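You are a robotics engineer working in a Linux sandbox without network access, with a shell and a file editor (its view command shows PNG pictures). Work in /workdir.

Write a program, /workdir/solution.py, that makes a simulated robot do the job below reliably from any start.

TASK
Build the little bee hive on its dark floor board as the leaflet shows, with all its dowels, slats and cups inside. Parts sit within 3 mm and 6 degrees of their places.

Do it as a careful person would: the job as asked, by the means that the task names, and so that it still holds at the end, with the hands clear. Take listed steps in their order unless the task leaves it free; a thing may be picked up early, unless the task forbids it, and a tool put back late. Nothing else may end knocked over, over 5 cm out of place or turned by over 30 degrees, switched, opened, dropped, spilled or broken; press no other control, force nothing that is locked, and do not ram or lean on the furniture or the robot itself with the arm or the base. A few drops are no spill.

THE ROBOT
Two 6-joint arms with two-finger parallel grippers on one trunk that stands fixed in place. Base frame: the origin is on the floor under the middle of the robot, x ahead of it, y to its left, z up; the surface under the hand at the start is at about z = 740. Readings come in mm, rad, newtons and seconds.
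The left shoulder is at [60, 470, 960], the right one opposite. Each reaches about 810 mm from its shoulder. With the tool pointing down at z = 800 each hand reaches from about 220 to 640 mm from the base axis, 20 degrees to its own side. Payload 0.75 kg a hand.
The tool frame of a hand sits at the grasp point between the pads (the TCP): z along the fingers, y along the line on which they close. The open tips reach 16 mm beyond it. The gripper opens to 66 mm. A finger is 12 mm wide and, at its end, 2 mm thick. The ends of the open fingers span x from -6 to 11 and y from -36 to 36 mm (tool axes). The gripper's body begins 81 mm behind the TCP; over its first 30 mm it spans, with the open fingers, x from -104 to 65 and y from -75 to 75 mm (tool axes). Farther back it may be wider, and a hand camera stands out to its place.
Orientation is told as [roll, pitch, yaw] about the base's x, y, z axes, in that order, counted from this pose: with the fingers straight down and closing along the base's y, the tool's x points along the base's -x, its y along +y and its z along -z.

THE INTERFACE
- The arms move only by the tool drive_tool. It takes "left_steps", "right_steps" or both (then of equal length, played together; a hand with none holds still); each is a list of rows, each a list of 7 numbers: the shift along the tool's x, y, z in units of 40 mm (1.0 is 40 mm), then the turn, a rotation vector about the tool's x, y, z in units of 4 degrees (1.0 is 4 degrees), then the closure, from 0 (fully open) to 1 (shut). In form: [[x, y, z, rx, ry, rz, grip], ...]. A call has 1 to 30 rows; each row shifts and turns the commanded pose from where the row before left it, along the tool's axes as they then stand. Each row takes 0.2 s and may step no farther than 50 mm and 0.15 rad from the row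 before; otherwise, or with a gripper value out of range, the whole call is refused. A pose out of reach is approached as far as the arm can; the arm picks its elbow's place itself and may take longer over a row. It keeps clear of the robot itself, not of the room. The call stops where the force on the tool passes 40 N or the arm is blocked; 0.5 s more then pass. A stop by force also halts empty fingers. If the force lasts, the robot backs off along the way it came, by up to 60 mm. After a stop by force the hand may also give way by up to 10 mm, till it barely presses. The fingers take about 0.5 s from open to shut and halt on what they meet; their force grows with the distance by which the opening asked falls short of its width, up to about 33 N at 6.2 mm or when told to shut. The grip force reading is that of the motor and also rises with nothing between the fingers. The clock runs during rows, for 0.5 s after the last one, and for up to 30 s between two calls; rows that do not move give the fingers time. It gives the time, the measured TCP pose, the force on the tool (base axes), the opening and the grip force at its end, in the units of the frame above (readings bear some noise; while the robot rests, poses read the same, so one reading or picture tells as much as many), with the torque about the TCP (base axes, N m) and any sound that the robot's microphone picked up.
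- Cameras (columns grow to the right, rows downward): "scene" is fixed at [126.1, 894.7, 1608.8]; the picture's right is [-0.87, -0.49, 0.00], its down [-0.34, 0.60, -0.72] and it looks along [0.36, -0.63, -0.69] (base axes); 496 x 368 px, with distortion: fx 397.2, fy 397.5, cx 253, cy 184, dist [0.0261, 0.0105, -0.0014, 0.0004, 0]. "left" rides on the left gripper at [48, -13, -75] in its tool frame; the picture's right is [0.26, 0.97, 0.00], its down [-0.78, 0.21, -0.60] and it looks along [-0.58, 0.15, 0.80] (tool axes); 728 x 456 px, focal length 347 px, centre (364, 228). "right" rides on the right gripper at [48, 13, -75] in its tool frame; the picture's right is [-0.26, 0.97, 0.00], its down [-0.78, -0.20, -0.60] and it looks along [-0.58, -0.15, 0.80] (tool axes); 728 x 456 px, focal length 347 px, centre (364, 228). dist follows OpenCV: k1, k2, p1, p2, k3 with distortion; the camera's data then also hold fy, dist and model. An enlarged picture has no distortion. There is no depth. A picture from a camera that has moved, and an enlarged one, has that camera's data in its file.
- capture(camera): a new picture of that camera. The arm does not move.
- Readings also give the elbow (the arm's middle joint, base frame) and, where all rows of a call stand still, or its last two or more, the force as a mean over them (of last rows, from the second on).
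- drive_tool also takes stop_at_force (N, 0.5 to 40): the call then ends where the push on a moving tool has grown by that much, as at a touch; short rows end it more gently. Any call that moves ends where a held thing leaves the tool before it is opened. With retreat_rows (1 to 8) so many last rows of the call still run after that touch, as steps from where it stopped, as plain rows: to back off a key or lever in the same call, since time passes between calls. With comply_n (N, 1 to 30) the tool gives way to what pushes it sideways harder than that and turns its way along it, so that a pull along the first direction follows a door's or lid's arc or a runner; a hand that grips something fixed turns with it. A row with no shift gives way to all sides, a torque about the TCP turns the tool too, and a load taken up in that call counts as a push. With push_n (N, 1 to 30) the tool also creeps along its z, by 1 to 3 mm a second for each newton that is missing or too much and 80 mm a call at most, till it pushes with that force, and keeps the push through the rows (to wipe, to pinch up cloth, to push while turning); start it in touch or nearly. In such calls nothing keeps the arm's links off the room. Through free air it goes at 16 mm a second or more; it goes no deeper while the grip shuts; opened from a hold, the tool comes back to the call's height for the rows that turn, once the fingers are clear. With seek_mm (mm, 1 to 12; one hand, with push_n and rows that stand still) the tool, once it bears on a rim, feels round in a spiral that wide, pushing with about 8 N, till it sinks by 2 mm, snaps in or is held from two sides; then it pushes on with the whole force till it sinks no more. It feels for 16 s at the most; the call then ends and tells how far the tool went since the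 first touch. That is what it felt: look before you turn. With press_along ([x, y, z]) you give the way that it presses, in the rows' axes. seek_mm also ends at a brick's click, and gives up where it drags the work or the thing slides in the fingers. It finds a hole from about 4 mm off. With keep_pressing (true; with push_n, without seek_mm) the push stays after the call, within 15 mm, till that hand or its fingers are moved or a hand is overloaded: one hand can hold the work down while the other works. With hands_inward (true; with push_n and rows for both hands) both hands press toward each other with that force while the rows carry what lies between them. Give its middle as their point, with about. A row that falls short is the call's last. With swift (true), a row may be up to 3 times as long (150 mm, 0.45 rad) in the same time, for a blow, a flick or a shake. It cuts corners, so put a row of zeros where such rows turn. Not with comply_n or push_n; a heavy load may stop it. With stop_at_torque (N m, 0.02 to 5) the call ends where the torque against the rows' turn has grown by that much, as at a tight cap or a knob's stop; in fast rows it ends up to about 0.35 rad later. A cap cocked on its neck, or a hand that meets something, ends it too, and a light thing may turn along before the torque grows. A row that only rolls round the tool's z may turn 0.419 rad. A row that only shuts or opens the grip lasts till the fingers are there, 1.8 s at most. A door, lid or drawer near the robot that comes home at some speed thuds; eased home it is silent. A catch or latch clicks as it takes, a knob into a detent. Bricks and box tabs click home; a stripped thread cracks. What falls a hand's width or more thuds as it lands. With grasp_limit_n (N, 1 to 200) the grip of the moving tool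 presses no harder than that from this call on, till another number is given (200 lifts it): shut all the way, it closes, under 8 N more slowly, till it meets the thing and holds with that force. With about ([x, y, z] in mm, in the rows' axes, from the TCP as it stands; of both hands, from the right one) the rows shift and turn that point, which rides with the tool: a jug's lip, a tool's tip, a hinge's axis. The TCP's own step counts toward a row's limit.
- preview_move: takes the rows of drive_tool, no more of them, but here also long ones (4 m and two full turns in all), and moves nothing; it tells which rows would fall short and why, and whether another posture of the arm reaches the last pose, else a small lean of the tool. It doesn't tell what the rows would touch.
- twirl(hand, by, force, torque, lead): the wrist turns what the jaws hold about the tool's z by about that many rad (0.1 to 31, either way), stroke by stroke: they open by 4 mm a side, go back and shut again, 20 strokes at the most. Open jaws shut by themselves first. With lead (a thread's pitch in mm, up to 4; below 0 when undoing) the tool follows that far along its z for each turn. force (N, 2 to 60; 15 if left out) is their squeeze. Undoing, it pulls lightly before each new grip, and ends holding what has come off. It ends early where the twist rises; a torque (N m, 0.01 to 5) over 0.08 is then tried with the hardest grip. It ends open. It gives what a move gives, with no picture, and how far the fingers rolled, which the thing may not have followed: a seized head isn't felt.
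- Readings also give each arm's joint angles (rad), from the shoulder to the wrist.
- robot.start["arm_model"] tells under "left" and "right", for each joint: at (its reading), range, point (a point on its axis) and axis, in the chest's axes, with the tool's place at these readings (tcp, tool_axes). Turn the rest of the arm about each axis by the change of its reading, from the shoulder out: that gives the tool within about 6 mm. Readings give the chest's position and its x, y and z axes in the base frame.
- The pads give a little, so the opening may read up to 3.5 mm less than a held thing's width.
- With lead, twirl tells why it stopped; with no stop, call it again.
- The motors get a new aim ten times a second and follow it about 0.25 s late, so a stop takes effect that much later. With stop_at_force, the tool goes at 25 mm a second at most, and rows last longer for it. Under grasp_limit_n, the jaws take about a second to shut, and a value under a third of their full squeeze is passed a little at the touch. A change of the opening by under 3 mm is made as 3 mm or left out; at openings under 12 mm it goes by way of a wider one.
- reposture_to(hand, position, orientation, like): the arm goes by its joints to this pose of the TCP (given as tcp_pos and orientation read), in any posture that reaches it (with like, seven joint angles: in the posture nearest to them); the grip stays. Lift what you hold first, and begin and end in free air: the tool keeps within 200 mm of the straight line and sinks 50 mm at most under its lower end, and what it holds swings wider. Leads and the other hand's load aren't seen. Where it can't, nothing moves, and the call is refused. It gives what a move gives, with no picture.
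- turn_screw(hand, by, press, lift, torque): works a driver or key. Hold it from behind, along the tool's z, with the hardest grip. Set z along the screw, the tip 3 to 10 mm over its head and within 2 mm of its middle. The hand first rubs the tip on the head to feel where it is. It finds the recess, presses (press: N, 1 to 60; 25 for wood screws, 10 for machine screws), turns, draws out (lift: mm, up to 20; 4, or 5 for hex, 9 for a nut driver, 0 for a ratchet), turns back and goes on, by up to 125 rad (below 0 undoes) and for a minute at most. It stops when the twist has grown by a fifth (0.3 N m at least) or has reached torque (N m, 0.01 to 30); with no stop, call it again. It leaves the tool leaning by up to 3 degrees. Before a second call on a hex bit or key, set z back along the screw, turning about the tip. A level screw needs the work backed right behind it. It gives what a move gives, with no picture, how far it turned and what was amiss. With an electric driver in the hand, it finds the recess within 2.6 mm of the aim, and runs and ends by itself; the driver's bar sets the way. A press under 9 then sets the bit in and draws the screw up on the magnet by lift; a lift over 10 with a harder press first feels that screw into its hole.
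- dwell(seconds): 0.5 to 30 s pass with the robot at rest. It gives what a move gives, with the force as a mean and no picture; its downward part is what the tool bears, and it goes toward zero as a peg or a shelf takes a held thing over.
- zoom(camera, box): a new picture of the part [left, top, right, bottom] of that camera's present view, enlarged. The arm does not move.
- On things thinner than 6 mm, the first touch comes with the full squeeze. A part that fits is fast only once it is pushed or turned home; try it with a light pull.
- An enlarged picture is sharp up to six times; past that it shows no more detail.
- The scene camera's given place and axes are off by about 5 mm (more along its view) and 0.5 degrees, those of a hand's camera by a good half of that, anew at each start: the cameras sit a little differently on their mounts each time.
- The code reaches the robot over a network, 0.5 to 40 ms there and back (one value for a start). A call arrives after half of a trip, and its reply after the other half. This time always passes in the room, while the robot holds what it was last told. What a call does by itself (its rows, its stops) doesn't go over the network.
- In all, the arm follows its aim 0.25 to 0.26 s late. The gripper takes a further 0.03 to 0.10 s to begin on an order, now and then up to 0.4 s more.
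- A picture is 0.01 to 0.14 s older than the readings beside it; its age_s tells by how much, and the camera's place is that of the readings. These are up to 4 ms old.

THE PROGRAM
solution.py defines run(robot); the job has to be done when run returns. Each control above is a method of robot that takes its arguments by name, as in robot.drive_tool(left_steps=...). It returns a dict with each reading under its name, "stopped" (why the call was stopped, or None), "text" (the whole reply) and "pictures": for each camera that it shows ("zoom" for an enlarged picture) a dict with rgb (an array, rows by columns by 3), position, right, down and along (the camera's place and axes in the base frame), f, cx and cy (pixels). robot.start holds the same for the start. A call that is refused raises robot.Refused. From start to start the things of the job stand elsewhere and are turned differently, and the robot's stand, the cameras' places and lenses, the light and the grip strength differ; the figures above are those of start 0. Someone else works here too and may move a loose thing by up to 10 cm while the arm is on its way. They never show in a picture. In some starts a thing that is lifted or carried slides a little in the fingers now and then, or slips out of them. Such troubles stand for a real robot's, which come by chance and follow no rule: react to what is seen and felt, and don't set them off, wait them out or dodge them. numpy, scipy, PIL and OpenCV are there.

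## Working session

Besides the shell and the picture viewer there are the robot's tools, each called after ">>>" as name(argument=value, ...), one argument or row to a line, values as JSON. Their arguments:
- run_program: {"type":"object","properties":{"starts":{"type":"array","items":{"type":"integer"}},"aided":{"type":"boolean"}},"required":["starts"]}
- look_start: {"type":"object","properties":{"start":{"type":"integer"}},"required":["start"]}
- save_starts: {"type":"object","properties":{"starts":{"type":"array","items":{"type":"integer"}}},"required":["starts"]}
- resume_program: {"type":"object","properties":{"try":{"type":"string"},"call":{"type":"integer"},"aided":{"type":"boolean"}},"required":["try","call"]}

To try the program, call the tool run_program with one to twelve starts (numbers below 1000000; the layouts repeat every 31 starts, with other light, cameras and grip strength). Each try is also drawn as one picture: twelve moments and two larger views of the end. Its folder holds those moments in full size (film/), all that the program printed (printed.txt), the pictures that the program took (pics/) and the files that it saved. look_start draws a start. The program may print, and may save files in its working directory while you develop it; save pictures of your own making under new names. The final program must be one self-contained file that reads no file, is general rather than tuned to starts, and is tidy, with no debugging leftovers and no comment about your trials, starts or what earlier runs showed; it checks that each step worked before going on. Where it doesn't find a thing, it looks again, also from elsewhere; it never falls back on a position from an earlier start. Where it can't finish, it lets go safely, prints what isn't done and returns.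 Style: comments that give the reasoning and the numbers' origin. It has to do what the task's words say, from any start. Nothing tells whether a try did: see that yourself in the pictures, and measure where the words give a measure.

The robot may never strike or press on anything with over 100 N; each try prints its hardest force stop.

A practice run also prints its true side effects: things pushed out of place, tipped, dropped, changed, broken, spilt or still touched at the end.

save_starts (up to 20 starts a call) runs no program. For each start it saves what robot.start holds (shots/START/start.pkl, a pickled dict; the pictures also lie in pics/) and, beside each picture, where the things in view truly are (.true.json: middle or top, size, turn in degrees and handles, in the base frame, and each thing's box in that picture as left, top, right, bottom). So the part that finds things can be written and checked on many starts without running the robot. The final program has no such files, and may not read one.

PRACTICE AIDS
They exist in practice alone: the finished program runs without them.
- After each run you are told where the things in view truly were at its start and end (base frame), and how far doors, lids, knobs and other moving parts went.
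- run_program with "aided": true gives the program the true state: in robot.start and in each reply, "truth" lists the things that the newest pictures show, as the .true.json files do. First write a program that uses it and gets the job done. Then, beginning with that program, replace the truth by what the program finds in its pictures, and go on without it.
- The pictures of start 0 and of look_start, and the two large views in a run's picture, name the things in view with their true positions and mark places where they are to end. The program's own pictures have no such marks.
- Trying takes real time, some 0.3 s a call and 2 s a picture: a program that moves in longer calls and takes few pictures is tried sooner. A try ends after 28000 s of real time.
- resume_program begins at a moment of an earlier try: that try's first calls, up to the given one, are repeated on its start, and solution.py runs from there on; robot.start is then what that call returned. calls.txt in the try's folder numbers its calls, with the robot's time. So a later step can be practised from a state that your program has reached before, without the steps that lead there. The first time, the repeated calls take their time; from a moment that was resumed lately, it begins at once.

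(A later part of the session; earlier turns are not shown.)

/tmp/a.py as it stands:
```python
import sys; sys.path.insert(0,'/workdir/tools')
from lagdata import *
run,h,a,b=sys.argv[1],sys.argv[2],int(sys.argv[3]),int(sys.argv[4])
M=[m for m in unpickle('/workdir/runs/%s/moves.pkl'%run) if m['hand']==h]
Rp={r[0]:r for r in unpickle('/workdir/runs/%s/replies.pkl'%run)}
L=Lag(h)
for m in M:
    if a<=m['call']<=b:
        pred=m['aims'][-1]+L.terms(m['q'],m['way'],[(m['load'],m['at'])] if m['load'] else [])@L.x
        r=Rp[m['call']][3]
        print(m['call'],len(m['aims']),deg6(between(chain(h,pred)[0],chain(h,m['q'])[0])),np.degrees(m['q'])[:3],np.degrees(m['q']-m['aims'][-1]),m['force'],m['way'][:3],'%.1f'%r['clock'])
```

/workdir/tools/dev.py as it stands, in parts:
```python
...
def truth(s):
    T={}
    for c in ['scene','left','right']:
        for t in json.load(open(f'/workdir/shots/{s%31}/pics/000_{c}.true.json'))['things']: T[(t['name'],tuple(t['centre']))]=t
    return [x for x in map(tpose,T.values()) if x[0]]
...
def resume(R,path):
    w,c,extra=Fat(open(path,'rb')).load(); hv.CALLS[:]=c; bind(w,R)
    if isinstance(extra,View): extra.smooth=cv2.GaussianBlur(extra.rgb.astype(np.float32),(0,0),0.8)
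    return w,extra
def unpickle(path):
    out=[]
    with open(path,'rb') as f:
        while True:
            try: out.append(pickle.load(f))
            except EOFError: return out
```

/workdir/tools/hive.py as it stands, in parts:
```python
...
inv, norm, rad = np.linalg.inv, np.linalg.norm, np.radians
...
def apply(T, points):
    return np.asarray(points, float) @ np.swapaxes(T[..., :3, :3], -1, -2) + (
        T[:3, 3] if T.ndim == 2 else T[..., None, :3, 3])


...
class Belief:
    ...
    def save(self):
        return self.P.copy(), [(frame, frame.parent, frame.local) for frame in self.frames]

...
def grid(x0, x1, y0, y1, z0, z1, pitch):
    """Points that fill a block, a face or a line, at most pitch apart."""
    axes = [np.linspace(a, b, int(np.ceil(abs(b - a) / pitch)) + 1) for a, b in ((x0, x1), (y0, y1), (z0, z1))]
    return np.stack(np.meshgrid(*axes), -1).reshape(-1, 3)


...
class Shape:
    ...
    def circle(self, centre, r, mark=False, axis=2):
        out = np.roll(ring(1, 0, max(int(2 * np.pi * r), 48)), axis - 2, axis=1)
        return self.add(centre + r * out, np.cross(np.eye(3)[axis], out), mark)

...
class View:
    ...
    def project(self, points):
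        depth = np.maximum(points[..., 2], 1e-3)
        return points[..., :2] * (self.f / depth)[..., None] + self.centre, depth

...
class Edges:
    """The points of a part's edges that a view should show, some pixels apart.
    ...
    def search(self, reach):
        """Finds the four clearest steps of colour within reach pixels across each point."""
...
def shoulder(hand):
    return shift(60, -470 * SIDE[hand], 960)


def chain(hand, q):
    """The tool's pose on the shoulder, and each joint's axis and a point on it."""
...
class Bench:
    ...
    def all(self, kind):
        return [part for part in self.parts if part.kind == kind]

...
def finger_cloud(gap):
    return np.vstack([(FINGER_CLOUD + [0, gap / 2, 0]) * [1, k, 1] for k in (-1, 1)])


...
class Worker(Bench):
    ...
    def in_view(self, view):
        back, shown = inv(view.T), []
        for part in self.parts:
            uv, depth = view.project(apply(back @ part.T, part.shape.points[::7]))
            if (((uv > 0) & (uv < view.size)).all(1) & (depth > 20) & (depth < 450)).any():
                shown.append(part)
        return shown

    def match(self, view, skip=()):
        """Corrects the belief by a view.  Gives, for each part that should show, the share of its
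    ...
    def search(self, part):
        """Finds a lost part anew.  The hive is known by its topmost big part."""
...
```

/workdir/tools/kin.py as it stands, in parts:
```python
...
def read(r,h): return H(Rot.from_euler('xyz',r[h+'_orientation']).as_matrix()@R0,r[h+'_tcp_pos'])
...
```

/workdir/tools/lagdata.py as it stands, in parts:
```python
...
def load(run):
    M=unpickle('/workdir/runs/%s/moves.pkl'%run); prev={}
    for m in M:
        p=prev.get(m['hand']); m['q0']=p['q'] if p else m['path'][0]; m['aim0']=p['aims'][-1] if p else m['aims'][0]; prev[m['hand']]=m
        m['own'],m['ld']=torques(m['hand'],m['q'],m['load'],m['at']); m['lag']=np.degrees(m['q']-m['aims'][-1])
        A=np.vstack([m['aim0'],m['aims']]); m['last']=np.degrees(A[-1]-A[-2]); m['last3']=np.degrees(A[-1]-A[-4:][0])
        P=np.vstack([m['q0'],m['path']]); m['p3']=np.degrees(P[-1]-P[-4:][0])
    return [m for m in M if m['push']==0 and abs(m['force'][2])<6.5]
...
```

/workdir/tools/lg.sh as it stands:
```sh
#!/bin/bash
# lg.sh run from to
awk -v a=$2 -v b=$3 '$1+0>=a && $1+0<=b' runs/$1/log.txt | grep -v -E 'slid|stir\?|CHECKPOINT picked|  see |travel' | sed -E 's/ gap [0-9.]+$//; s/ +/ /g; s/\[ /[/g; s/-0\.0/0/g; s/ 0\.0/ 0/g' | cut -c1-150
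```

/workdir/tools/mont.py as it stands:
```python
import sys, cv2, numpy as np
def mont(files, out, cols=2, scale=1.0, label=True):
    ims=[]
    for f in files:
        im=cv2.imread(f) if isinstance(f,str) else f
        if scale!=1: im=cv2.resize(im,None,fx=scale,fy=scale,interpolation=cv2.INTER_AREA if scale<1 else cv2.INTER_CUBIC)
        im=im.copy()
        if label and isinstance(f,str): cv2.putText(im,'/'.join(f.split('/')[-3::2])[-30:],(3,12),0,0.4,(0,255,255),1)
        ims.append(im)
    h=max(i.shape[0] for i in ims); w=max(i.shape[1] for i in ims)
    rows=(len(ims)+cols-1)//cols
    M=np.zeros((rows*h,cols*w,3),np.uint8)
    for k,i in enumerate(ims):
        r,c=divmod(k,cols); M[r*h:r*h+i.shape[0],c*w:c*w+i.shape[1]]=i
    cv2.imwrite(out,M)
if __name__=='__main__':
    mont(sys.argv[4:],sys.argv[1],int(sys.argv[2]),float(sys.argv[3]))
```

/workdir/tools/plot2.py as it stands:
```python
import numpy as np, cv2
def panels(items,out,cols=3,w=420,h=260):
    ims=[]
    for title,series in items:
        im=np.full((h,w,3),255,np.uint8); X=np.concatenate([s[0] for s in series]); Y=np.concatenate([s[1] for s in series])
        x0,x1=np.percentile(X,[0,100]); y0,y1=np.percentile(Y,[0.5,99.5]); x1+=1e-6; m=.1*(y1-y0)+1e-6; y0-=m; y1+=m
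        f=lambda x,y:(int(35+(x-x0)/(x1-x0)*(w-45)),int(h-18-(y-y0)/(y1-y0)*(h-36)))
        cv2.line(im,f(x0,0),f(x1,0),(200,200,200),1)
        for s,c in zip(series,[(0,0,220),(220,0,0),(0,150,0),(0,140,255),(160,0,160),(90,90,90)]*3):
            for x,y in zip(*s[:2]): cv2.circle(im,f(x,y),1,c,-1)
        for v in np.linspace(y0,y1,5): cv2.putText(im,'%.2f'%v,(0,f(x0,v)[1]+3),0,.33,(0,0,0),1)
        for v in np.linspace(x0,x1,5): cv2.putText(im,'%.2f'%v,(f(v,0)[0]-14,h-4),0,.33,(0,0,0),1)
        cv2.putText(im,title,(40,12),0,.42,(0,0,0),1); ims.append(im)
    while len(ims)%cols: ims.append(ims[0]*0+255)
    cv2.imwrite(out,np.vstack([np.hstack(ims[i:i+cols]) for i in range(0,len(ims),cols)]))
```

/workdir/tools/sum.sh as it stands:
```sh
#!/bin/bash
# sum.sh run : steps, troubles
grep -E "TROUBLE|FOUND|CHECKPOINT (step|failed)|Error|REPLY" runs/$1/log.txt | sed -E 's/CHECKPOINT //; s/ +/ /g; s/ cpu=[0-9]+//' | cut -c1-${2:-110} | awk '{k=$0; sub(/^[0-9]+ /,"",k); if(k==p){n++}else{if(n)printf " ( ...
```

>>> run_program(
  starts=[0],
)

```text
start 0: the program ran to its end; ended at 15 s after 332 calls; force stops 0; side effects: none; picture: runs/019_start0/film.png
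truly, at the start (base frame, mm): nest box middle [560.0, 358.0, 770.0], turned -83.0 degrees; brood box middle [562.0, 583.0, 765.0], turned 46.0 degrees; honey box middle [553.0, -85.0, 762.0], turned -94.0 degrees; hive lid middle [664.0, -291.0, 759.0], turned 109.0 degrees; hive dowel middle [295.0, 409.0, 755.0], turned 66.0 degrees; hive dowel middle [354.0, 120.0, 755.0], turned -124.0 degrees; hive dowel middle [282.0, 331.0, 755.0], turned 144.0 degrees; hive dowel middle [328.0, 192.0, 755.0], turned 146.0 degrees; hive dowel middle [673.0, 140.0, 755.0], turned 144.0 degrees; hive dowel middle [423.0, 298.0, 755.0], turned -6.0 degrees; entrance plate middle [350.0, 462.0, 765.0], turned 173.0 degrees; bamboo slat middle [368.0, -52.0, 756.0], turned -93.0 degrees; bamboo slat middle [366.0, -93.0, 756.0], turned -93.0 degrees; bamboo slat middle [364.0, -134.0, 756.0], turned -93.0 degrees; feeder cup middle [438.0, -220.0, 753.0], turned -124.0 degrees; feeder cup middle [343.0, -224.0, 753.0], turned 143.0 degrees
truly, at the end (base frame, mm): nest box middle [560.0, 358.0, 770.0], turned -83.0 degrees; brood box middle [562.0, 583.0, 765.0], turned 46.0 degrees; honey box middle [553.0, -85.0, 762.0], turned -94.0 degrees; hive lid middle [664.0, -291.0, 759.0], turned 109.0 degrees; hive dowel middle [295.0, 409.0, 755.0], turned 66.0 degrees; hive dowel middle [354.0, 120.0, 755.0], turned -124.0 degrees; hive dowel middle [282.0, 331.0, 755.0], turned 144.0 degrees; hive dowel middle [328.0, 192.0, 755.0], turned 146.0 degrees; hive dowel middle [673.0, 140.0, 755.0], turned 144.0 degrees; hive dowel middle [423.0, 298.0, 755.0], turned -6.0 degrees; entrance plate middle [350.0, 462.0, 765.0], turned 173.0 degrees; bamboo slat middle [368.0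, -52.0, 756.0], turned -93.0 degrees; bamboo slat middle [366.0, -93.0, 756.0], turned -93.0 degrees; bamboo slat middle [364.0, -134.0, 756.0], turned -93.0 degrees; feeder cup middle [343.0, -224.0, 753.0], turned 143.0 degrees; vent bung middle [414.0, 529.0, 754.0], turned 51.0 degrees
{'at': [0.69883, 0.09791, 0.0, 1.52594, 0.00105, 1.53921, 0.69551], 'range': [[-3.05433, 3.05433], [-1.81514, 1.22173], [0.0, 0.0], [0.03491, 3.10669], [-3.05433, 3.05433], [-1.8326, 2.19911], [-3.05433, 3.05433]], 'point': [[60.0, 470.0, -48.0], [60.0, 470.0, 0.0], [60.0, 470.0, 0.0], [127.8, 413.0, 292.7], [280.7, 284.5, 282.1], [357.2, 220.3, 276.8], [355.4, 221.6, 172.1]], 'axis': [[0.0, 0.0, -1.0], [0.6433, 0.7656, 0.0], [0.0, 0.0, 0.0], [0.6433, 0.7656, 0.0], [-0.7645, 0.6424, 0.0531], [0.6433, 0.7656, -0.001], [0.0171, -0.0131, 0.9998]], 'slides': [False, False, False, False, False, False, False], 'tcp': [353.8, 222.9, 77.1], 'tool_axes': [[-0.9999, 0.0024, 0.0163], [0.0026, 0.9999, 0.013], [-0.0163, 0.0131, -0.9998]]}
{'stopped': None, 'text': "left hand would fall short: row 16, 17, 18, 19, 20, 21, 22, 23, 24, 25, 26, 27, 28, 29, 30 (row 16: the arm would meet the robot's body; short by 15.0 mm and 0.035 rad; no clear posture reaches the last pose from here)", 'left hand would fall short': "row 16, 17, 18, 19, 20, 21, 22, 23, 24, 25, 26, 27, 28, 29, 30 (row 16: the arm would meet the robot's body; short by 15.0 mm and 0.035 rad; no clear posture reaches the last pose from here)", 'pictures': {}}
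{'stopped': None, 'text': "left hand would fall short: row 21, 22, 23, 24, 25, 26, 27, 28, 29, 30 (row 21: the arm would meet the robot's body; short by 4.0 mm and 0.0 rad; no clear posture reaches the last pose from here)", 'left hand would fall short': "row 21, 22, 23, 24, 25, 26, 27, 28, 29, 30 (row 21: the arm would meet the robot's body; short by 4.0 mm and 0.0 rad; no clear posture reaches the last pose from here)", 'pictures': {}}
```

```bash
cd /workdir; cat > /tmp/e.py <<'E'
import sys,re; sys.path.insert(0,'/workdir/tools')
from dev import *
from plot2 import panels
D=pickle.load(open('/workdir/runs/019_start0/prev.pkl','rb')); Q=[]
import collections; C=collections.Counter()
for qs,t in D:
    m=re.search(r'\(row (\d+): ([^;]*); short by ([\d.]+) mm',t)
    if not m: C['none']+=1; continue
    C[m[2]]+=1; k=int(m[1])-1
    if 'body' in m[2] and k>3:
        q=qs[k].copy(); T=chain('left',q)[0]; q[0]-=min(float(m[3])/norm(T[:2,3]),rad(2)); Q.append(q)
    elif 'body' in m[2]: print('early',k,np.degrees(qs[k]))
print(C); Q=np.array(Q); np.save('/tmp/lim.npy',Q)
S=shoulder('left'); P=[]
for q in Q:
    T,ax,pts=chain('left',q); P.append([apply(S,pts[2]),apply(S,pts[3]),apply(S,T[:3,3])])
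P=np.array(P); d=np.degrees(Q)
panels([('q0 limit vs q1',[(d[:,1],d[:,0])]),('q0 vs q2',[(d[:,2],d[:,0])]),('x vs y: elbow wrist tcp',[(P[:,k,1],P[:,k,0]) for k in range(3)]),('x vs z',[(P[:,k,2],P[:,k,0]) for k in range(3)])],'/workdir/view/a.png',2,560,340)
E
python3 /tmp/e.py
```

```text
early 3 [ 46.0  16.4 138.5  11.0  31.5 -61.4]
early 3 [ 46.0   8.6 140.1  13.1  47.6 -54.3]
early 3 [  46.0   11.4  139.1   25.2   30.9 -129.9]
Counter({'none': 228, "the arm would meet the robot's body": 102})
```

View /workdir/view/a.png

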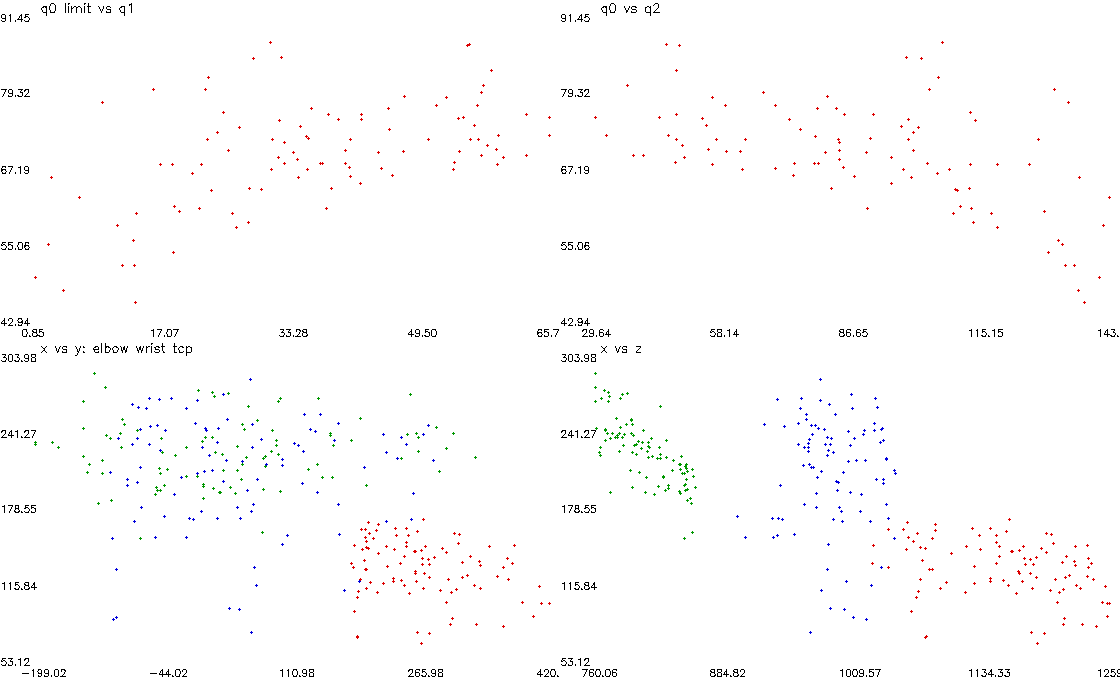

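```bash
cd /workdir; cat > /tmp/e2.py <<'E'
exec(open('/tmp/e.py').read().split('S=shoulder')[0])
S=shoulder('left'); T=np.array([S@chain('left',q)[0] for q in Q])
F=np.array([S@chain('left',q)[0] for qs,t in D if 'short' not in t for q in qs[3:]]); F=F[F[:,0,3]<330]; F=F[F[:,2,3]<950]
items=[]
for back in (0,60,110,160):
    a,b=apply(T,[[0,0,-back]])[:,0],apply(F,[[0,0,-back]])[:,0]
    items.append(('back %d: z vs x'%back,[(a[:,0],a[:,2]),(b[:,0],b[:,2])]))
panels(items,'/workdir/view/a.png',2,560,340)
from scipy.optimize import least_squares
def f(p):
    c=apply(T,[[p[3],0,-p[4]]])[:,0]
    return np.hypot(np.maximum(c[:,0]-p[0],0),np.maximum(c[:,2]-p[1],0))-p[2]
r=least_squares(f,[150,750,100,0,80],loss='soft_l1',f_scale=5); print(r.x,np.percentile(f(r.x),[0,5,25,50,75,95,100]))
E
python3 /tmp/e2.py
```

```text
early 3 [ 46.0  16.4 138.5  11.0  31.5 -61.4]
early 3 [ 46.0   8.6 140.1  13.1  47.6 -54.3]
early 3 [  46.0   11.4  139.1   25.2   30.9 -129.9]
Counter({'none': 228, "the arm would meet the robot's body": 102})
[143.1 811.0 102.6  -7.9  58.5] [-30.0 -18.0  -6.0  -0.4   6.3  18.2  20.4]
```

View /workdir/view/a.png

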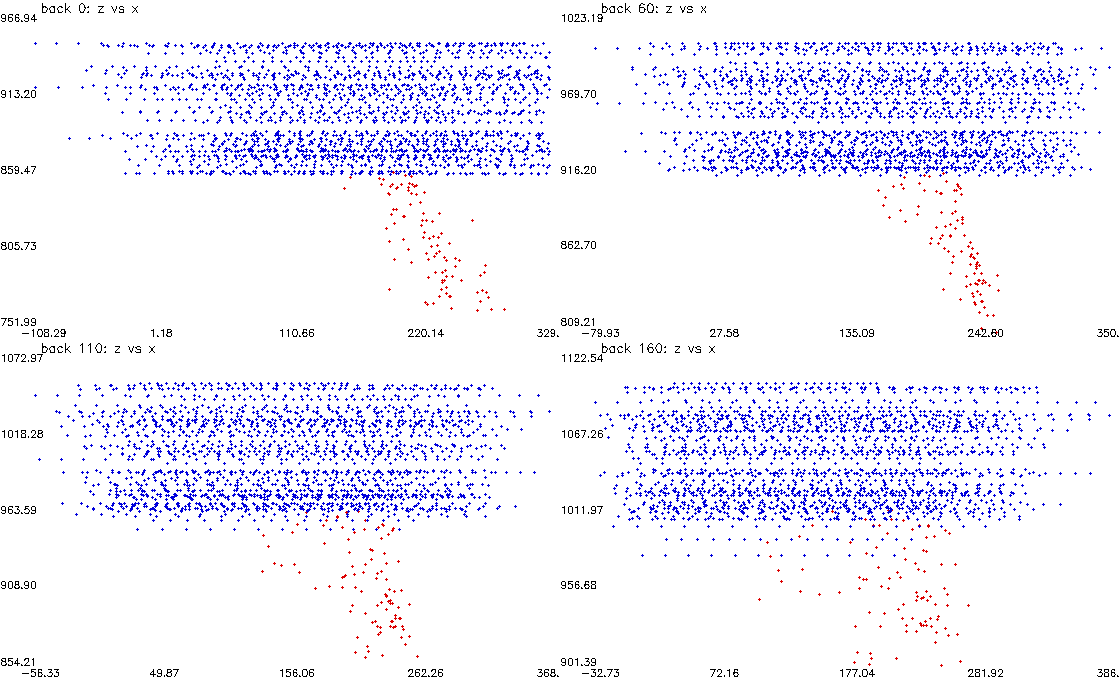

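```bash
cd /workdir; cat > /tmp/e3.py <<'E'
exec(open('/tmp/e.py').read().split('S=shoulder')[0])
S=shoulder('left'); T=np.array([S@chain('left',q)[0] for q in Q])
F=np.array([S@chain('left',q)[0] for qs,t in D if 'short' not in t for q in qs[3:]]); F=F[F[:,0,3]<330]; F=F[F[:,2,3]<950]
from scipy.optimize import least_squares
def dist(c,p): return np.hypot(np.maximum(c[...,0]-p[0],0),np.maximum(c[...,2]-p[1],0))
for name,cloud in dict(hand=np.vstack([finger_cloud(66),BODY_CLOUD]),fingers=finger_cloud(66),body=BODY_CLOUD,bar=grid(0,0,-40,40,-60,-60,10),axis=grid(0,0,0,0,-200,-40,10),axis2=grid(0,0,0,0,-200,0,10)).items():
    c=apply(T,cloud)
    f=lambda p:dist(c,p).min(1)-p[2]
    r=least_squares(f,[120,760,100],loss='soft_l1',f_scale=5); print(name,r.x,np.percentile(f(r.x),[0,5,25,50,75,95,100]),'free',(dist(apply(F,cloud),r.x).min(1)-r.x[2]).min())
def g(p,T=T):
    c=apply(T,[[p[3],0,-p[4]],[p[5],p[6],-p[7]],[p[5],-p[6],-p[7]]])
    return (dist(c,p)-[p[2],p[8],p[8]]).min(1)
r=least_squares(g,[150,800,90,0,40,0,40,90,70],loss='soft_l1',f_scale=5); print(r.x,np.percentile(g(r.x),[0,5,25,50,75,95,100]),g(r.x,F).min())
c=apply(T,[[0,0,-60]])[:,0]; res=dist(c,[143,811])-102.6
panels([('res vs y',[(c[:,1],res)]),('res vs tool y.x',[(T[:,0,1],res)]),('res vs tool x.x',[(T[:,0,0],res)]),('res vs tool z.x',[(T[:,0,2],res)])],'/workdir/view/a.png',2,480,240)
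xs=[]
for s in list(range(12))+[13,14,15]:
    try: xs+=[(round(P[0,3]),round(P[1,3]),k,s) for k,P in truth(s) if k not in('tray','rest','floor')]
    except FileNotFoundError: pass
print(sorted(set(xs))[:14])
E
python3 /tmp/e3.py | tail -n +5; ls shots
```

```text
hand [179.9 837.6  -0.0] [0.0 0.0 0.0 0.0 0.0 0.0 0.0] free 3.948386828631535e-18
fingers [166.4 824.2  15.0] [-6.0 -4.0 -2.0 -0.6  1.1 17.9 34.2] free -2.034872171206054
body [-351.5  623.6  555.1] [-64.9 -42.5  -9.7   0.7   9.2  25.5  37.9] free -171.79949840103365
bar [ 17.8 753.2 211.6] [-38.0 -15.1  -5.4  -1.1   8.1  18.1  32.5] free -53.71114161754801
axis [162.8 811.9  76.1] [-33.7 -20.1  -7.3   0.7   6.0  16.4  21.6] free 6.244933083808718
axis2 [257.5 858.4   0.0] [-0.0 -0.0 -0.0 -0.0 -0.0 -0.0 -0.0] free -5.4276091840873805e-06
[233.3 865.3   0.0   0.2   9.4  18.8  27.3  62.9  -0.0] [-0.0 -0.0 -0.0 -0.0  0.0  0.0  0.0] 0.11003389914066047
[(271, 384, 'dowel', 6), (272, -158, 'cup', 1), (274, 363, 'plate', 1), (274, 406, 'dowel', 11), (276, 384, 'dowel', 9), (277, 101, 'plate', 9), (281, 159, 'dowel', 6), (282, 331, 'dowel', 0), (283, -370, 'cup', 13), (283, 613, 'dowel', 8), (287, -102, 'cup', 8), (288, 188, 'dowel', 5), (290, 97, 'dowel', 1), (290, 239, 'plate', 13)]
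0
1
10
11
12
13
14
15
16
17
18
19
2
3
4
5
6
7
8
9
layout0.pkl
layout1.pkl
layout10.pkl
layout11.pkl
layout13.pkl
layout14.pkl
layout15.pkl
layout2.pkl
layout3.pkl
layout4.pkl
layout5.pkl
layout6.pkl
layout7.pkl
layout8.pkl
layout9.pkl
```

View /workdir/view/a.png

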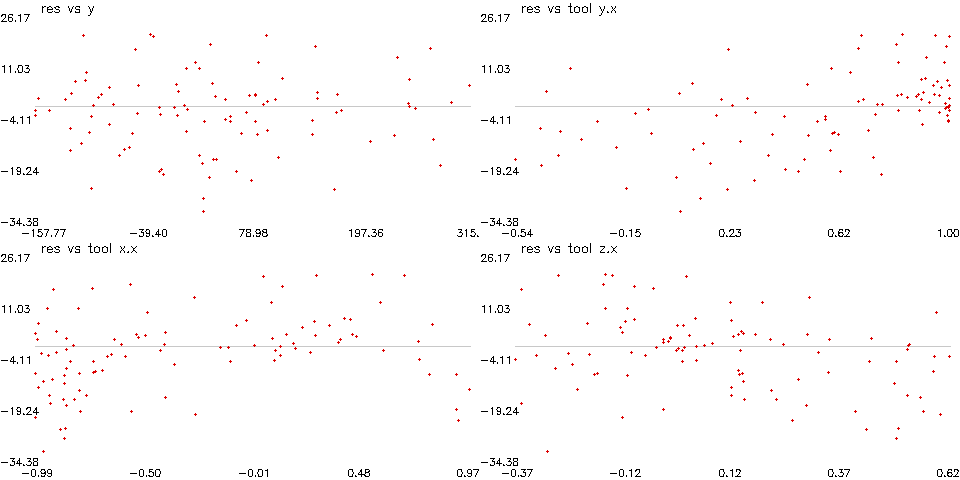

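```bash
cd /workdir; python3 /tmp/a.py 018_start6 left 1660 1680 | cut -c1-150; python3 - <<'E'
import sys; sys.path.insert(0,'/workdir/tools')
from dev import *
for m in unpickle('/workdir/runs/018_start6/moves.pkl'):
    if m['call'] in (1600,1601,1665,1666,1671,1675): print(m['call'],m['learnt'][:3],np.degrees(m['learnt'][3:18])*10,np.degrees(m['path'][-1]),np.degrees(m['aims'][-1]))
for c,n,k,r in unpickle('/workdir/runs/018_start6/replies.pkl'):
    if 1664<=c<=1672: print(c,n,[len(v) for v in k.values() if isinstance(v,list)],r['stopped'],[v for a,v in r.items() if 'reach' in a])
E
for s in 1 6 8 15; do tools/sum.sh 018_start$s 70 | head -12; done
```

```text
1660 11 [ -2.0   9.0 -62.3   2.8   1.5  -0.8] [51.8 52.5 56.8] [-0.5  5.8  2.6 -0.5 -4.4 -0.6] [ 0.5 -1.0  1.4] [1 1 1] 2242.1
1662 2 [  2.7   5.4 -46.0   1.2  -0.1  -0.3] [51.8 54.4 57.4] [-0.5  6.4  2.2 -0.8 -4.5  0.0] [ 3.2 -2.8  1.3] [ 1 -1 -1] 2243.5
1663 4 [  3.1   3.0 -46.1   0.7  -0.4  -0.8] [52.0 54.9 57.6] [-0.4  6.5  2.0 -0.8 -5.1 -0.3] [ 4.0 -4.0  5.2] [ 1 -1 -1] 2244.9
1666 2 [ 3.3 -1.9  4.1 -0.5 -0.8  0.3] [ 19.7  30.8 134.5] [ 0.1  0.8 -0.3  0.7 -0.2 -0.6] [ 2.1 -1.0 -3.3] [ 0 -1  1] 2253.4
1668 1 [ 1.3 -0.8  2.7 -0.1 -0.6  0.2] [ 22.1  27.7 133.5] [-0.1  0.8  0.7  0.2 -0.7 -0.4] [-1.7  0.9 -3.3] [ 1 -1 -1] 2254.9
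1672 31 [ 4.4 -4.6 22.7 -0.4 -1.2  0.4] [88.5 43.4 82.7] [-0.4 -1.1 -1.4  0.6  2.0 -2.2] [1.0 0.9 4.3] [1 1 1] 2266.1
1675 13 [ 1.4 -1.5 21.2 -0.1 -1.0  0.9] [52.0 50.8 16.6] [  0.5   5.9 -13.6  -0.7   8.4   1.2] [-2.3  2.4 -1.6] [-1  1 -1] 2271.7
1678 13 [-12.0 -54.7 107.7  50.6 -26.2  65.3] [52.0 50.9 16.4] [ 19.2   5.9 -39.4 -36.6  16.8  91.8] [-2.2  1.7 -0.4] [-1 -1  1] 2274.1
1600 [ 3.8  0.5 -6.8] [ 4.0 -1.5  0.5  0.0  1.1  2.5 13.0 -3.1 10.0  2.5  2.3  4.9  2.0  1.2  3.5] [ 40.1  59.9  42.7  25.2  63.3 -64.6] [ 40.2  56.5  42.7  25.7  63.3 -64.1]
1601 [ 3.8  0.5 -6.8] [ 4.0 -1.5  0.5  0.0  1.1  2.5 13.0 -3.1 10.0  2.5  2.3  4.9  2.0  1.2  3.5] [ 38.8  51.5  52.4  26.3  61.7 -67.3] [ 38.9  50.0  53.1  27.1  61.7 -67.4]
1666 [ 0.0  0.0 -0.0] [ 0.0 -0.0  0.0  0.0  1.1  2.5 13.0 -3.1 10.0  2.5  2.3  4.9  2.0  1.2  3.5] [  19.6   31.1  134.4   88.4   54.2 -139.9] [  19.6   30.0  134.7   88.3   54.0 -139.6]
1675 [ 1.9 -0.4  0.9] [ 1.5 -4.4  4.5  0.0  1.1  2.5 13.0 -3.1 10.0  2.5  2.3  4.9  2.0  1.2  3.5] [ 51.8  45.6  30.6   0.3 113.7  -1.5] [ 51.5  45.0  30.2   0.9 113.4  -2.3]
1664 drive_tool [1] None []
1665 drive_tool [28] stopped in row 28 (left hand): the force on the tool passed its limit at 46 N (the readings are from after the stop); the commanded pose is now the measured one []
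1666 drive_tool [2] None []
1667 drive_tool [1] None []
1668 drive_tool [1] None []
1669 capture [] None []
1670 drive_tool [1] None []
1671 drive_tool [30] None []
1672 drive_tool [12] None ["row 12 (row 12: the arm would meet the robot's body; short by 17.0 mm and 0.0 rad)"]
 | 93 step 0 | 117 step 1 | 145 step 2 | 171 step 3 | 309 step 4 | 357 step 5 | 409 step 6 | 437 step 7 | 464 step 8 | 496 step 9 | 524 step 10 | 551 step 11 | 584 step 12
603 TROUBLE the fingers don't get down round the cup (x12)
798 failed | 798 step 13
821 TROUBLE the fingers don't get down round the cup (x12)
1085 failed | 1085 step 14
1130 TROUBLE the fingers don't get down round the lid (x11)
1370 failed
 | 92 step 0 | 118 step 1 | 151 step 2 | 177 step 3 | 307 step 4
651 failed | 651 step 5 | 694 step 6
711 TROUBLE the fingers don't get down round the dowel (x4) | 825 step 7 | 867 step 8 | 910 step 9
934 TROUBLE the fingers don't get down round the dowel (x4)
1106 TROUBLE the dowel doesn't go in
1137 TROUBLE the fingers don't get down round the dowel (x3) | 1226 step 10
1250 TROUBLE the fingers don't get down round the dowel (x12)
1523 failed | 1524 step 11
1549 TROUBLE the fingers don't get down round the honey (x5)
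1652 TROUBLE something isn't where it was
1659 FOUND honey [-92.7 37.6 -0.3 0.2 0.1 2.3]
1661 TROUBLE something isn't where it was
 | 93 step 0 | 119 step 1 | 167 step 2 | 193 step 3 | 223 step 4 | 490 step 5 | 531 step 6 | 562 step 7 | 591 step 8 | 615 step 9 | 644 step 10 | 672 step 11 | 728 step 12 | 754 step 13
763 TROUBLE the cup isn't between the fingers
770 FOUND cup [ 28.5 -60.8 -0.0 0.0 0.0 38.5]
794 TROUBLE the fingers don't get down round the cup (x11)
1034 failed | 1034 step 14
1058 TROUBLE the fingers don't get down round the lid (x12)
1322 failed
 | 92 step 0 | 118 step 1 | 153 step 2 | 180 step 3 | 249 step 4 | 648 step 5
712 TROUBLE the slat doesn't go in (x2)
842 TROUBLE the fingers don't get down round the slat (x6)
1004 TROUBLE the slat doesn't go in (x2)
1116 TROUBLE the fingers don't get down round the slat
1116 failed | 1117 step 6
1135 TROUBLE the fingers don't get down round the dowel | 1181 step 7 | 1209 step 8 | 1252 step 9 | 1290 step 10 | 1316 step 11
1341 TROUBLE the fingers don't get down round the honey (x12)
1615 failed
```

```bash
cd /workdir; tools/lg.sh 018_start1 171 309 | grep -v -E ' near| down| gap' | awk '/ rim /{r=$0;next}{if(r)print r;r="";print}' | head -90
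```

```text
171 refit plate 90/205
171 as left 0.90 [-0.2 -0.2 0.3 0 -1.2 0.8] F [0.6 -0.3 0.7] h 0.4
171 refit plate 90/204
171 as seated 0.90 [0 -0.3 0.2 0 -1.2 0.6] F [0.6 -0.3 0.7] h 0.2
171 CHECKPOINT step 3 t=231 cpu=31
171 LEG slat left True tilt 28 [386.9 -62.7 751.9] [503.2 151.1 821.0]
182 ways [30.0 30.0 30.0 28.5]
185 rim [1.4 -0.1 -1.1 -0.5 -0.2 0.2] F [-0.1 -0.3 1.4] h 17.8
186 swept [-1.7 0.8 4.5 -9.6 2.3 -0.4] F [-1.5 3.0 3.5] h 8.3
187 in [-0.8 1.6 4.2 0 0.6 0.3] F [-2.7 4.1 3.1] h 4.9
189 home [0.3 0.1 0.3 0.2 1.4 -0.2] F [0.2 0.5 4.1] h 2.0
195 refit slat 77/82
195 as left 0.77 [0.0 2.6 -0.9 1.8 -0.1 -0.4] F [-3.0 6.1 -0.5] h -0.6
195 refit slat 72/85
195 as seated 0.72 [0 0.6 0 0 0 -0.1] F [-3.0 6.1 -0.5] h 0
195 LEG slat left True tilt 10 [502.9 154.2 820.2] [502.8 151.6 821.2]
206 ways [30.0 30.0 30.0 30.0]
209 rim [-0.3 -0.9 0.1 0.7 0 0] F [0.0 -0.4 2.3] h 18.9
210 swept [-1.5 0 6.4 -10.0 2.5 -0.5] F [3.2 -2.5 2.4] h 10.4
211 in [-1.0 0.3 4.5 -0.1 0.4 -0.2] F [-4.4 3.0 2.6] h 5.1
213 home [-1.1 -0.3 4.5 0.7 3.0 -0.4] F [-1.6 0.6 12.2] h 8.2
217 rim [2.0 1.0 -0.9 0.4 -1.3 0] F [-1.3 0.9 0.7] h 16.4
218 swept [-0.1 0.1 2.8 10.1 2.5 0.1] F [3.4 -2.2 -1.1] h 6.9
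219 in [-1.7 0 0.9 0.3 0.7 0] F [5.6 -5.0 -2.0] h 1.8
221 home [-0.6 0.2 0.7 0.2 0.1 0] F [-0.8 -0.1 6.5] h 0.9
227 refit slat 76/85
227 as left 0.76 [0.0 2.7 -0.6 1.7 -0.3 -0.5] F [0.2 -0.3 0.2] h 0
227 refit slat 72/86
227 as seated 0.72 [0 1.0 0.1 0 0 0.1] F [0.2 -0.3 0.2] h 0.1
227 LEG slat left True tilt 10 [502.5 155.0 820.6] [502.4 152.3 821.2]
238 ways [30.0 30.0 30.0 30.0]
241 rim [0.9 -0.2 -1.9 0.7 -0.1 -0.3] F [0.4 -0.5 1.3] h 16.9
242 swept [-0.1 0 6.0 -9.7 2.2 -0.2] F [4.8 -2.0 1.2] h 9.6
243 in [-0.1 0.5 4.5 -0.1 0.2 0.1] F [-3.4 2.9 3.4] h 4.8
245 home [0.5 -0.2 0.4 0.5 -0.2 -0.2] F [-1.9 1.4 6.1] h 0.6
251 refit slat 77/83
251 as left 0.77 [0.0 2.8 -0.9 1.8 -0.4 -0.8] F [-0.1 -1.0 1.0] h -0.2
251 refit slat 72/86
251 as seated 0.72 [0 0.8 0 0 0 0] F [-0.1 -1.0 1.0] h 0
251 LEG slat left True tilt 10 [502.4 155.4 820.3] [502.3 152.6 821.2]
262 ways [30.0 30.0 30.0 30.0]
265 rim [0.8 -0.1 -2.0 0.6 -0.3 -0.2] F [-0.5 -0.4 0.8] h 16.5
266 swept [-0.6 -0.5 5.6 -9.8 2.4 -0.5] F [2.9 -2.9 3.0] h 9.5
267 in [-0.5 0.2 4.0 -0.3 0.1 0.1] F [-2.9 3.0 2.9] h 4.2
269 home [-1.3 0 4.8 0.5 2.9 -0.4] F [-2.1 2.0 11.0] h 8.4
273 rim [-0.2 -0.2 -2.9 0.6 0.4 0] F [-0.4 1.6 1.4] h 16.7
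274 swept [1.5 -0.6 3.6 10.3 2.4 0.3] F [4.5 -4.0 0.1] h 7.5
275 in [-0.4 -0.4 0.9 0.1 0.4 0] F [4.9 -3.9 -1.0] h 1.4
277 home [-0.1 0.1 0.9 0.3 -0.2 -0.1] F [-3.3 0.7 8.5] h 1.2
283 refit slat 77/84
283 as left 0.77 [0.0 2.7 -0.7 1.7 -0.4 -0.6] F [-0.5 -0.3 1.6] h -0.1
283 refit slat 72/86
283 as seated 0.72 [0 0.9 0.1 0 0 0.1] F [-0.5 -0.3 1.6] h 0.1
283 LEG slat left True tilt 0 [503.3 154.5 820.5] [503.2 151.8 821.2]
295 ways [30.0 28.8 26.7 25.2]
299 rim [0.1 0.7 -0.1 -0.1 0.2 -0.1] F [-0.5 0.8 0.7] h 18.7
300 swept [0.8 0 5.4 10.1 -1.9 -0.2] F [-2.8 2.5 0.9] h 8.8
301 in [-0.2 0.4 2.1 0.3 0.3 0] F [6.0 -4.3 0.5] h 2.4
303 home [0.2 0.3 0.6 -0.4 0.6 0] F [-2.6 1.5 8.5] h 1.4
309 refit slat 92/114
309 as left 0.92 [-0.4 1.1 0.8 0.3 -0.5 1.4] F [-3.0 0.6 0.3] h 1.4
309 refit slat 92/107
309 as seated 0.92 [0 0 0.2 0 0 0.1] F [-3.0 0.6 0.3] h 0.2
309 CHECKPOINT step 4 t=422 cpu=40
309 LEG slat left True tilt 35 [381.5 -103.9 751.9] [503.1 116.2 821.3]
```

```bash
cd /workdir; cat tools/replay.py tools/mont.py; cat > /tmp/f.py <<'E'
import sys; sys.path.insert(0,'/workdir/tools')
from dev import *
ims=[]
for run,c in [a.split(':') for a in sys.argv[1:]]:
    w,view=resume(None,'/workdir/runs/%s/ck/v%04d.pkl'%(run,int(c)))
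    nest=w.all('nest')[0]; slat=max([p for p in w.all('slat') if p.parent is nest and not p.built] or [w.working.held],key=lambda p:p.T[2,3])
    w.match(view,[slat])
    back=inv(view.T); uv=view.project(apply(back@slat.T,slat.shape.points))[0]
    lo=np.maximum(uv.min(0)-25,0).astype(int); hi=np.minimum(uv.max(0)+25,view.size).astype(int)
    s=min(760/(hi-lo)[0],500/(hi-lo)[1]); im=cv2.resize(view.rgb[lo[1]:hi[1],lo[0]:hi[0],::-1],None,fx=s,fy=s,interpolation=cv2.INTER_CUBIC)
    e=Edges(view,slat,{p:back@p.T for p in w.in_view(view)},14)
    for u,v in (e.uv-lo+.5)*s-.5: cv2.circle(im,(int(u*16),int(v*16)),16,(0,0,255),-1,cv2.LINE_AA,4)
    ims.append(cv2.copyMakeBorder(im,0,502-im.shape[0],0,762-im.shape[1],0))
cv2.imwrite('/workdir/view/a.png',np.hstack(ims))
E
python3 /tmp/f.py 018_start1:195 018_start1:309
```

```text
from dev import *
def load(s,run='012'):
    st,log=pickle.load(open(f'/workdir/runs/{run}_start{s}/survey.pkl','rb'))
    class R: start=st; Refused=RuntimeError
    R=R(); B=Belief(); arms={h:Arm(R,B,h) for h in SIDE}
    return B,arms,feed(B,arms,R,log,8)
def feed(B,arms,R,log,mounts=0):
    views=[]; n=0
    for name,k,r in log:
        if name=='drive_tool':
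            a=arms[[x for x in k if x.endswith('_steps')][0][:-6]]; a.note(r)
        elif k['camera']!='scene':
            a=arms[k['camera']]; R.capture=R.zoom=lambda **kw:r; n+=1
            if n<=mounts:
                a.tips.shape=finger_edges(a.gap); f=Fit(a.picture(masked=False),[a.tips])
                if f.quality()[0]>.6: f.accept()
                else: print('mount fit poor',f.quality())
            else:
                v=a.picture(k.get("box")); views.append(v)
    return views
FLOOR={0:(500,120),1:(500,120),4:(550,-30),6:(500,220),10:(600,120),15:(550,-30)}
def seeded(s):
    B,arms,views=load(s); parts=[]
    tr=truth(s)+[('floor',upright(*FLOOR[s],740)),('tray',upright(FLOOR[s][0]-135,FLOOR[s][1]+205,740))]+([('bung',upright(414,529,740) if s==0 else upright(289,416,740))] if s<2 else [])
    for k,T in tr: parts.append(Part(B,k,None,T,spread([8,8,0],[0,0,.5]) if k in('floor','tray') else spread([.5,.5,0],[0,0,.5])))
    big=[p for p in parts if p.kind in('nest','brood','honey','lid')]
    for rnd in range(2):
        for v in views:
            v.arm.suppose(v.q); f=Fit(v,big if rnd==0 else big+[p for p in parts if p.kind in('floor','tray')],parts,8000); q=f.quality()
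            if q[0]>.65 and q[1]>80: f.accept()
            v.qual=q
    return B,arms,views,parts
import sys, cv2, numpy as np
def mont(files, out, cols=2, scale=1.0, label=True):
    ims=[]
    for f in files:
        im=cv2.imread(f) if isinstance(f,str) else f
        if scale!=1: im=cv2.resize(im,None,fx=scale,fy=scale,interpolation=cv2.INTER_AREA if scale<1 else cv2.INTER_CUBIC)
        im=im.copy()
        if label and isinstance(f,str): cv2.putText(im,'/'.join(f.split('/')[-3::2])[-30:],(3,12),0,0.4,(0,255,255),1)
        ims.append(im)
    h=max(i.shape[0] for i in ims); w=max(i.shape[1] for i in ims)
    rows=(len(ims)+cols-1)//cols
    M=np.zeros((rows*h,cols*w,3),np.uint8)
    for k,i in enumerate(ims):
        r,c=divmod(k,cols); M[r*h:r*h+i.shape[0],c*w:c*w+i.shape[1]]=i
    cv2.imwrite(out,M)
if __name__=='__main__':
    mont(sys.argv[4:],sys.argv[1],int(sys.argv[2]),float(sys.argv[3]))
```

View /workdir/view/a.png

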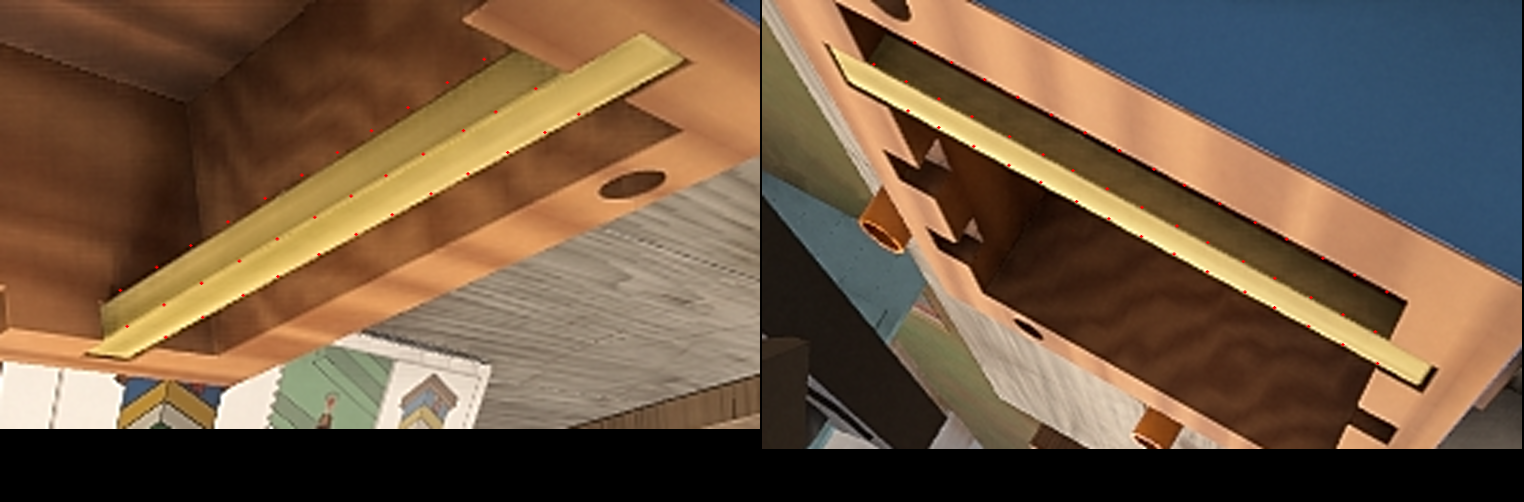

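```bash
cd /workdir; for a in "8 223 490" "6 177 651" "15 180 712"; do set -- $a; echo start $1; tools/lg.sh 018_start$1 $2 $3 | grep -E ' home| as |LEG' | sed -E 's/ F \[[^]]*\]//; s/LEG slat (left|right) (True|False) (tilt [-0-9]+).*/LEG \3/' | awk '{printf "%s%s",($2=="LEG"?"\n":" | "),$0}' | head -9 | cut -c1-420; echo; done
```

```text
start 8
 | 223 as left 0.73 [0.0 2.5 -0.3 2.1 -0.1 -0.6] h 0 | 223 as seated 0.69 [0 0.8 0.1 0 0 -0.1] h 0.2
223 LEG tilt 20 | 241 home [-2.6 0.2 5.0 0.4 2.3 -0.2] h 7.9 | 250 home [0.8 0.5 0.7 0.4 0.6 0.3] h 1.4 | 256 as left 0.82 [0.0 2.7 -0.6 2.0 -0.5 -1.1] h 0.2 | 256 as seated 0.76 [0 1.0 0.1 0 0 -0.1] h 0.1
256 LEG tilt 10 | 274 home [-0.9 -0.3 0.5 0.4 -0.1 -0.3] h 0.7 | 280 as left 0.83 [0.0 2.5 -0.9 2.1 -0.4 -1.1] h -0.2 | 280 as seated 0.77 [0 0.6 0 0 0 -0.1] h 0
280 LEG tilt 10 | 298 home [-0.1 -0.1 0.6 0.3 0 0] h 0.7 | 304 as left 0.83 [0 2.7 -0.6 1.9 -0.4 -1.0] h 0.1 | 304 as seated 0.77 [0 0.9 0.1 0 0 -0.1] h 0.1
304 LEG tilt 10 | 325 home [0.2 0.2 0.2 0.5 -0.3 -0.3] h 0.7 | 331 as left 0.84 [0.0 2.6 -0.8 2.0 -0.4 -1.1] h -0.1 | 331 as seated 0.78 [0 0.7 0 0 0 -0.1] h 0
331 LEG tilt 10 | 352 home [0.3 0.3 0.4 0.7 -0.1 0.1] h 0.7 | 358 as left 0.83 [0 2.8 -0.7 2.0 -0.7 -1.3] h 0.3 | 358 as seated 0.77 [0 0.9 0.1 0 0 0] h 0.1
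358 LEG tilt 10 | 376 home [0.1 -0.1 0.4 0.4 -0.3 0] h 0.8 | 382 as left 0.83 [0.0 2.7 -1.0 2.1 -0.6 -1.2] h -0.1 | 382 as seated 0.76 [0 0.6 0 0 0 0] h 0
382 LEG tilt 10 | 400 home [0.4 0.1 0.5 0.3 -0.1 0.1] h 0.7 | 406 as left 0.83 [0.0 2.6 -0.8 2.0 -0.6 -1.2] h 0.1 | 406 as seated 0.77 [0.0 0.7 0 0 0 0] h 0
406 LEG tilt 10 | 430 home [-0.7 0.2 0.5 0.5 -0.3 -0.1] h 1.0 | 436 as left 0.83 [0.0 2.7 -0.7 2.0 -0.4 -1.0] h -0.1 | 436 as seated 0.77 [0 0.7 0 0 0 -0.1] h 0

start 6
 | 177 as left 00 [0 0 0 0 0 0] h 0 | 177 as seated 0.83 [-1.3 -0.5 0.4 0.3 -0.9 -0.9] h 0.6
177 LEG tilt 10 | 195 home [0.9 0.3 -0.2 0.4 -0.2 0] h 0.1 | 201 as left 0.73 [0 2.9 -0.5 2.1 -0.5 -1.0] h 0.3 | 201 as seated 0.69 [0 0.9 0.1 0 0 0.1] h 0.2
201 LEG tilt 10 | 220 home [0 -0.3 -0.3 0.6 -0.8 -0.3] h 0.8 | 226 as left 0.73 [0.0 2.6 -0.5 2.0 -0.1 -0.4] h -0.2 | 226 as seated 0.68 [0.0 0.7 0.1 0 0 0] h 0.1
226 LEG tilt 10 | 247 home [-0.3 -0.1 -0.2 0.7 -0.8 -0.4] h 0.9 | 253 as left 0.73 [0.0 2.5 -0.4 2.0 0 -0.3] h -0.1 | 253 as seated 0.69 [0 0.8 0.1 0 0 0] h 0.1
253 LEG tilt 10 | 274 home [-0.5 0.3 0.1 0.6 -0.5 -0.1] h 0.8 | 280 as left 0.74 [0.0 2.5 -0.2 1.9 -0.1 -0.1] h 0.1 | 280 as seated 0.69 [0 1.0 0.2 0 0 0.1] h 0.2
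280 LEG tilt 10 | 301 home [-0.1 0 0.4 0.5 -0.3 0] h 0.8 | 307 as left 0.74 [0 2.5 -0.3 2.0 -0.1 -0.1] h 0 | 307 as seated 0.69 [0 0.9 0.1 0 0 0.1] h 0.2
307 LEG tilt 10 | 325 home [1.7 -0.1 0.4 0.2 -0.3 -0.1] h 0.8 | 331 as left 0.84 [0.0 2.6 -0.7 2.0 -0.3 -0.8] h -0.1 | 331 as seated 0.77 [0 0.8 0 0 0 -0.1] h 0
331 LEG tilt 10 | 352 home [0.4 -0.3 0.3 0.6 -0.2 0.1] h 0.6 | 358 as left 0.83 [0.0 2.6 -0.8 2.0 -0.5 -1.1] h 0 | 358 as seated 0.77 [0 0.6 0 0 0 0] h 0
358 LEG tilt 10 | 376 home [0.5 -0.1 0.5 0.5 -0.1 -0.1] h 0.7 | 382 as left 0.82 [0.0 2.7 -0.8 2.0 -0.5 -1.0] h -0.1 | 382 as seated 0.76 [0 0.7 0 0 0 0] h 0

start 15
 | 180 as left 0.86 [-1.1 0 0.7 0.8 -1.7 -0.6] h 1.1 | 180 as seated 0.86 [-0.6 0 0.4 0.8 -1.6 -0.5] h 0.7
180 LEG tilt 41 | 198 home [0.2 0 3.8 0.2 2.5 0.3] h 6.9 | 206 home [2.7 -0.3 -0.5 0 -0.8 0.2] h 0.5 | 212 as left 0.77 [0 3.4 -0.9 2.2 -0.2 -0.8] h -0.4 | 212 as seated 0.70 [0 1.1 0.1 0 0 -0.3] h 0.1
212 LEG tilt 41 | 235 home [-3.1 -0.5 6.0 0.2 2.0 -0.1] h 8.5 | 243 home [2.0 -1.0 1.1 0.1 -1.0 -0.3] h 2.3 | 249 as left 0.99 [0 0.2 0.8 -1.4 0.4 -0.7] h 1.4 | 249 as seated 0.96 [0.0 -0.5 0.3 0 0 0] h 0.3
249 LEG tilt 35 | 268 home [-0.4 0.1 3.5 0.2 2.9 0.2] h 7.0 | 276 home [1.3 -0.1 -0.8 -0.1 -0.5 0.4] h -0.2 | 282 as left 0.84 [0 3.0 -1.2 2.4 -0.1 -0.7] h -0.8 | 282 as seated 0.76 [0.0 0.6 -0.1 0 0 -0.2] h 0
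282 LEG tilt 35 | 300 home [-1.3 1.4 4.0 0.2 2.6 -0.4] h 7.1 | 309 home [-0.5 0 -0.8 -0.2 -0.6 0.5] h 0 | 315 as left 0.84 [0 2.9 -1.2 2.4 -0.1 -0.5] h -0.9 | 315 as seated 0.77 [0 0.5 -0.1 0 0 -0.2] h 0
315 LEG tilt 35 | 338 home [0 -0.7 -0.5 0 -0.2 0.2] h -0.2 | 344 as left 0.84 [0.0 2.8 -1.1 2.5 0 -0.4] h -0.8 | 344 as seated 0.77 [0.0 0.5 -0.1 0 0 -0.2] h 0
344 LEG tilt 35 | 362 home [-2.7 -0.1 3.8 -0.2 2.6 0.3] h 7.0 | 370 home [0.2 -0.5 -0.6 -0.6 -0.6 0.4] h 0.2 | 376 as left 0.84 [0 2.9 -1.0 2.3 -0.3 -0.3] h -0.4 | 376 as seated 0.77 [0 0.7 0 0 0 0.1] h 0
376 LEG tilt 35 | 394 home [-1.3 -0.5 -0.9 -0.2 -0.4 -0.1] h -0.5 | 400 as left 0.84 [0.0 3.0 -1.3 2.5 -0.1 -0.5] h -1.0 | 400 as seated 0.76 [0 0.4 -0.1 0 0 -0.3] h 0
400 LEG tilt 35 | 418 home [-2.6 -0.2 3.6 -0.1 2.5 0.1] h 6.7 | 426 home [0.8 -0.5 -0.7 -0.4 -0.7 0.1] h 0.1 | 432 as left 0.84 [0.0 2.9 -1.1 2.3 0 -0.5] h -0.9 | 432 as seated 0.76 [0.0 0.6 0 0 0 -0.3] h 0
```

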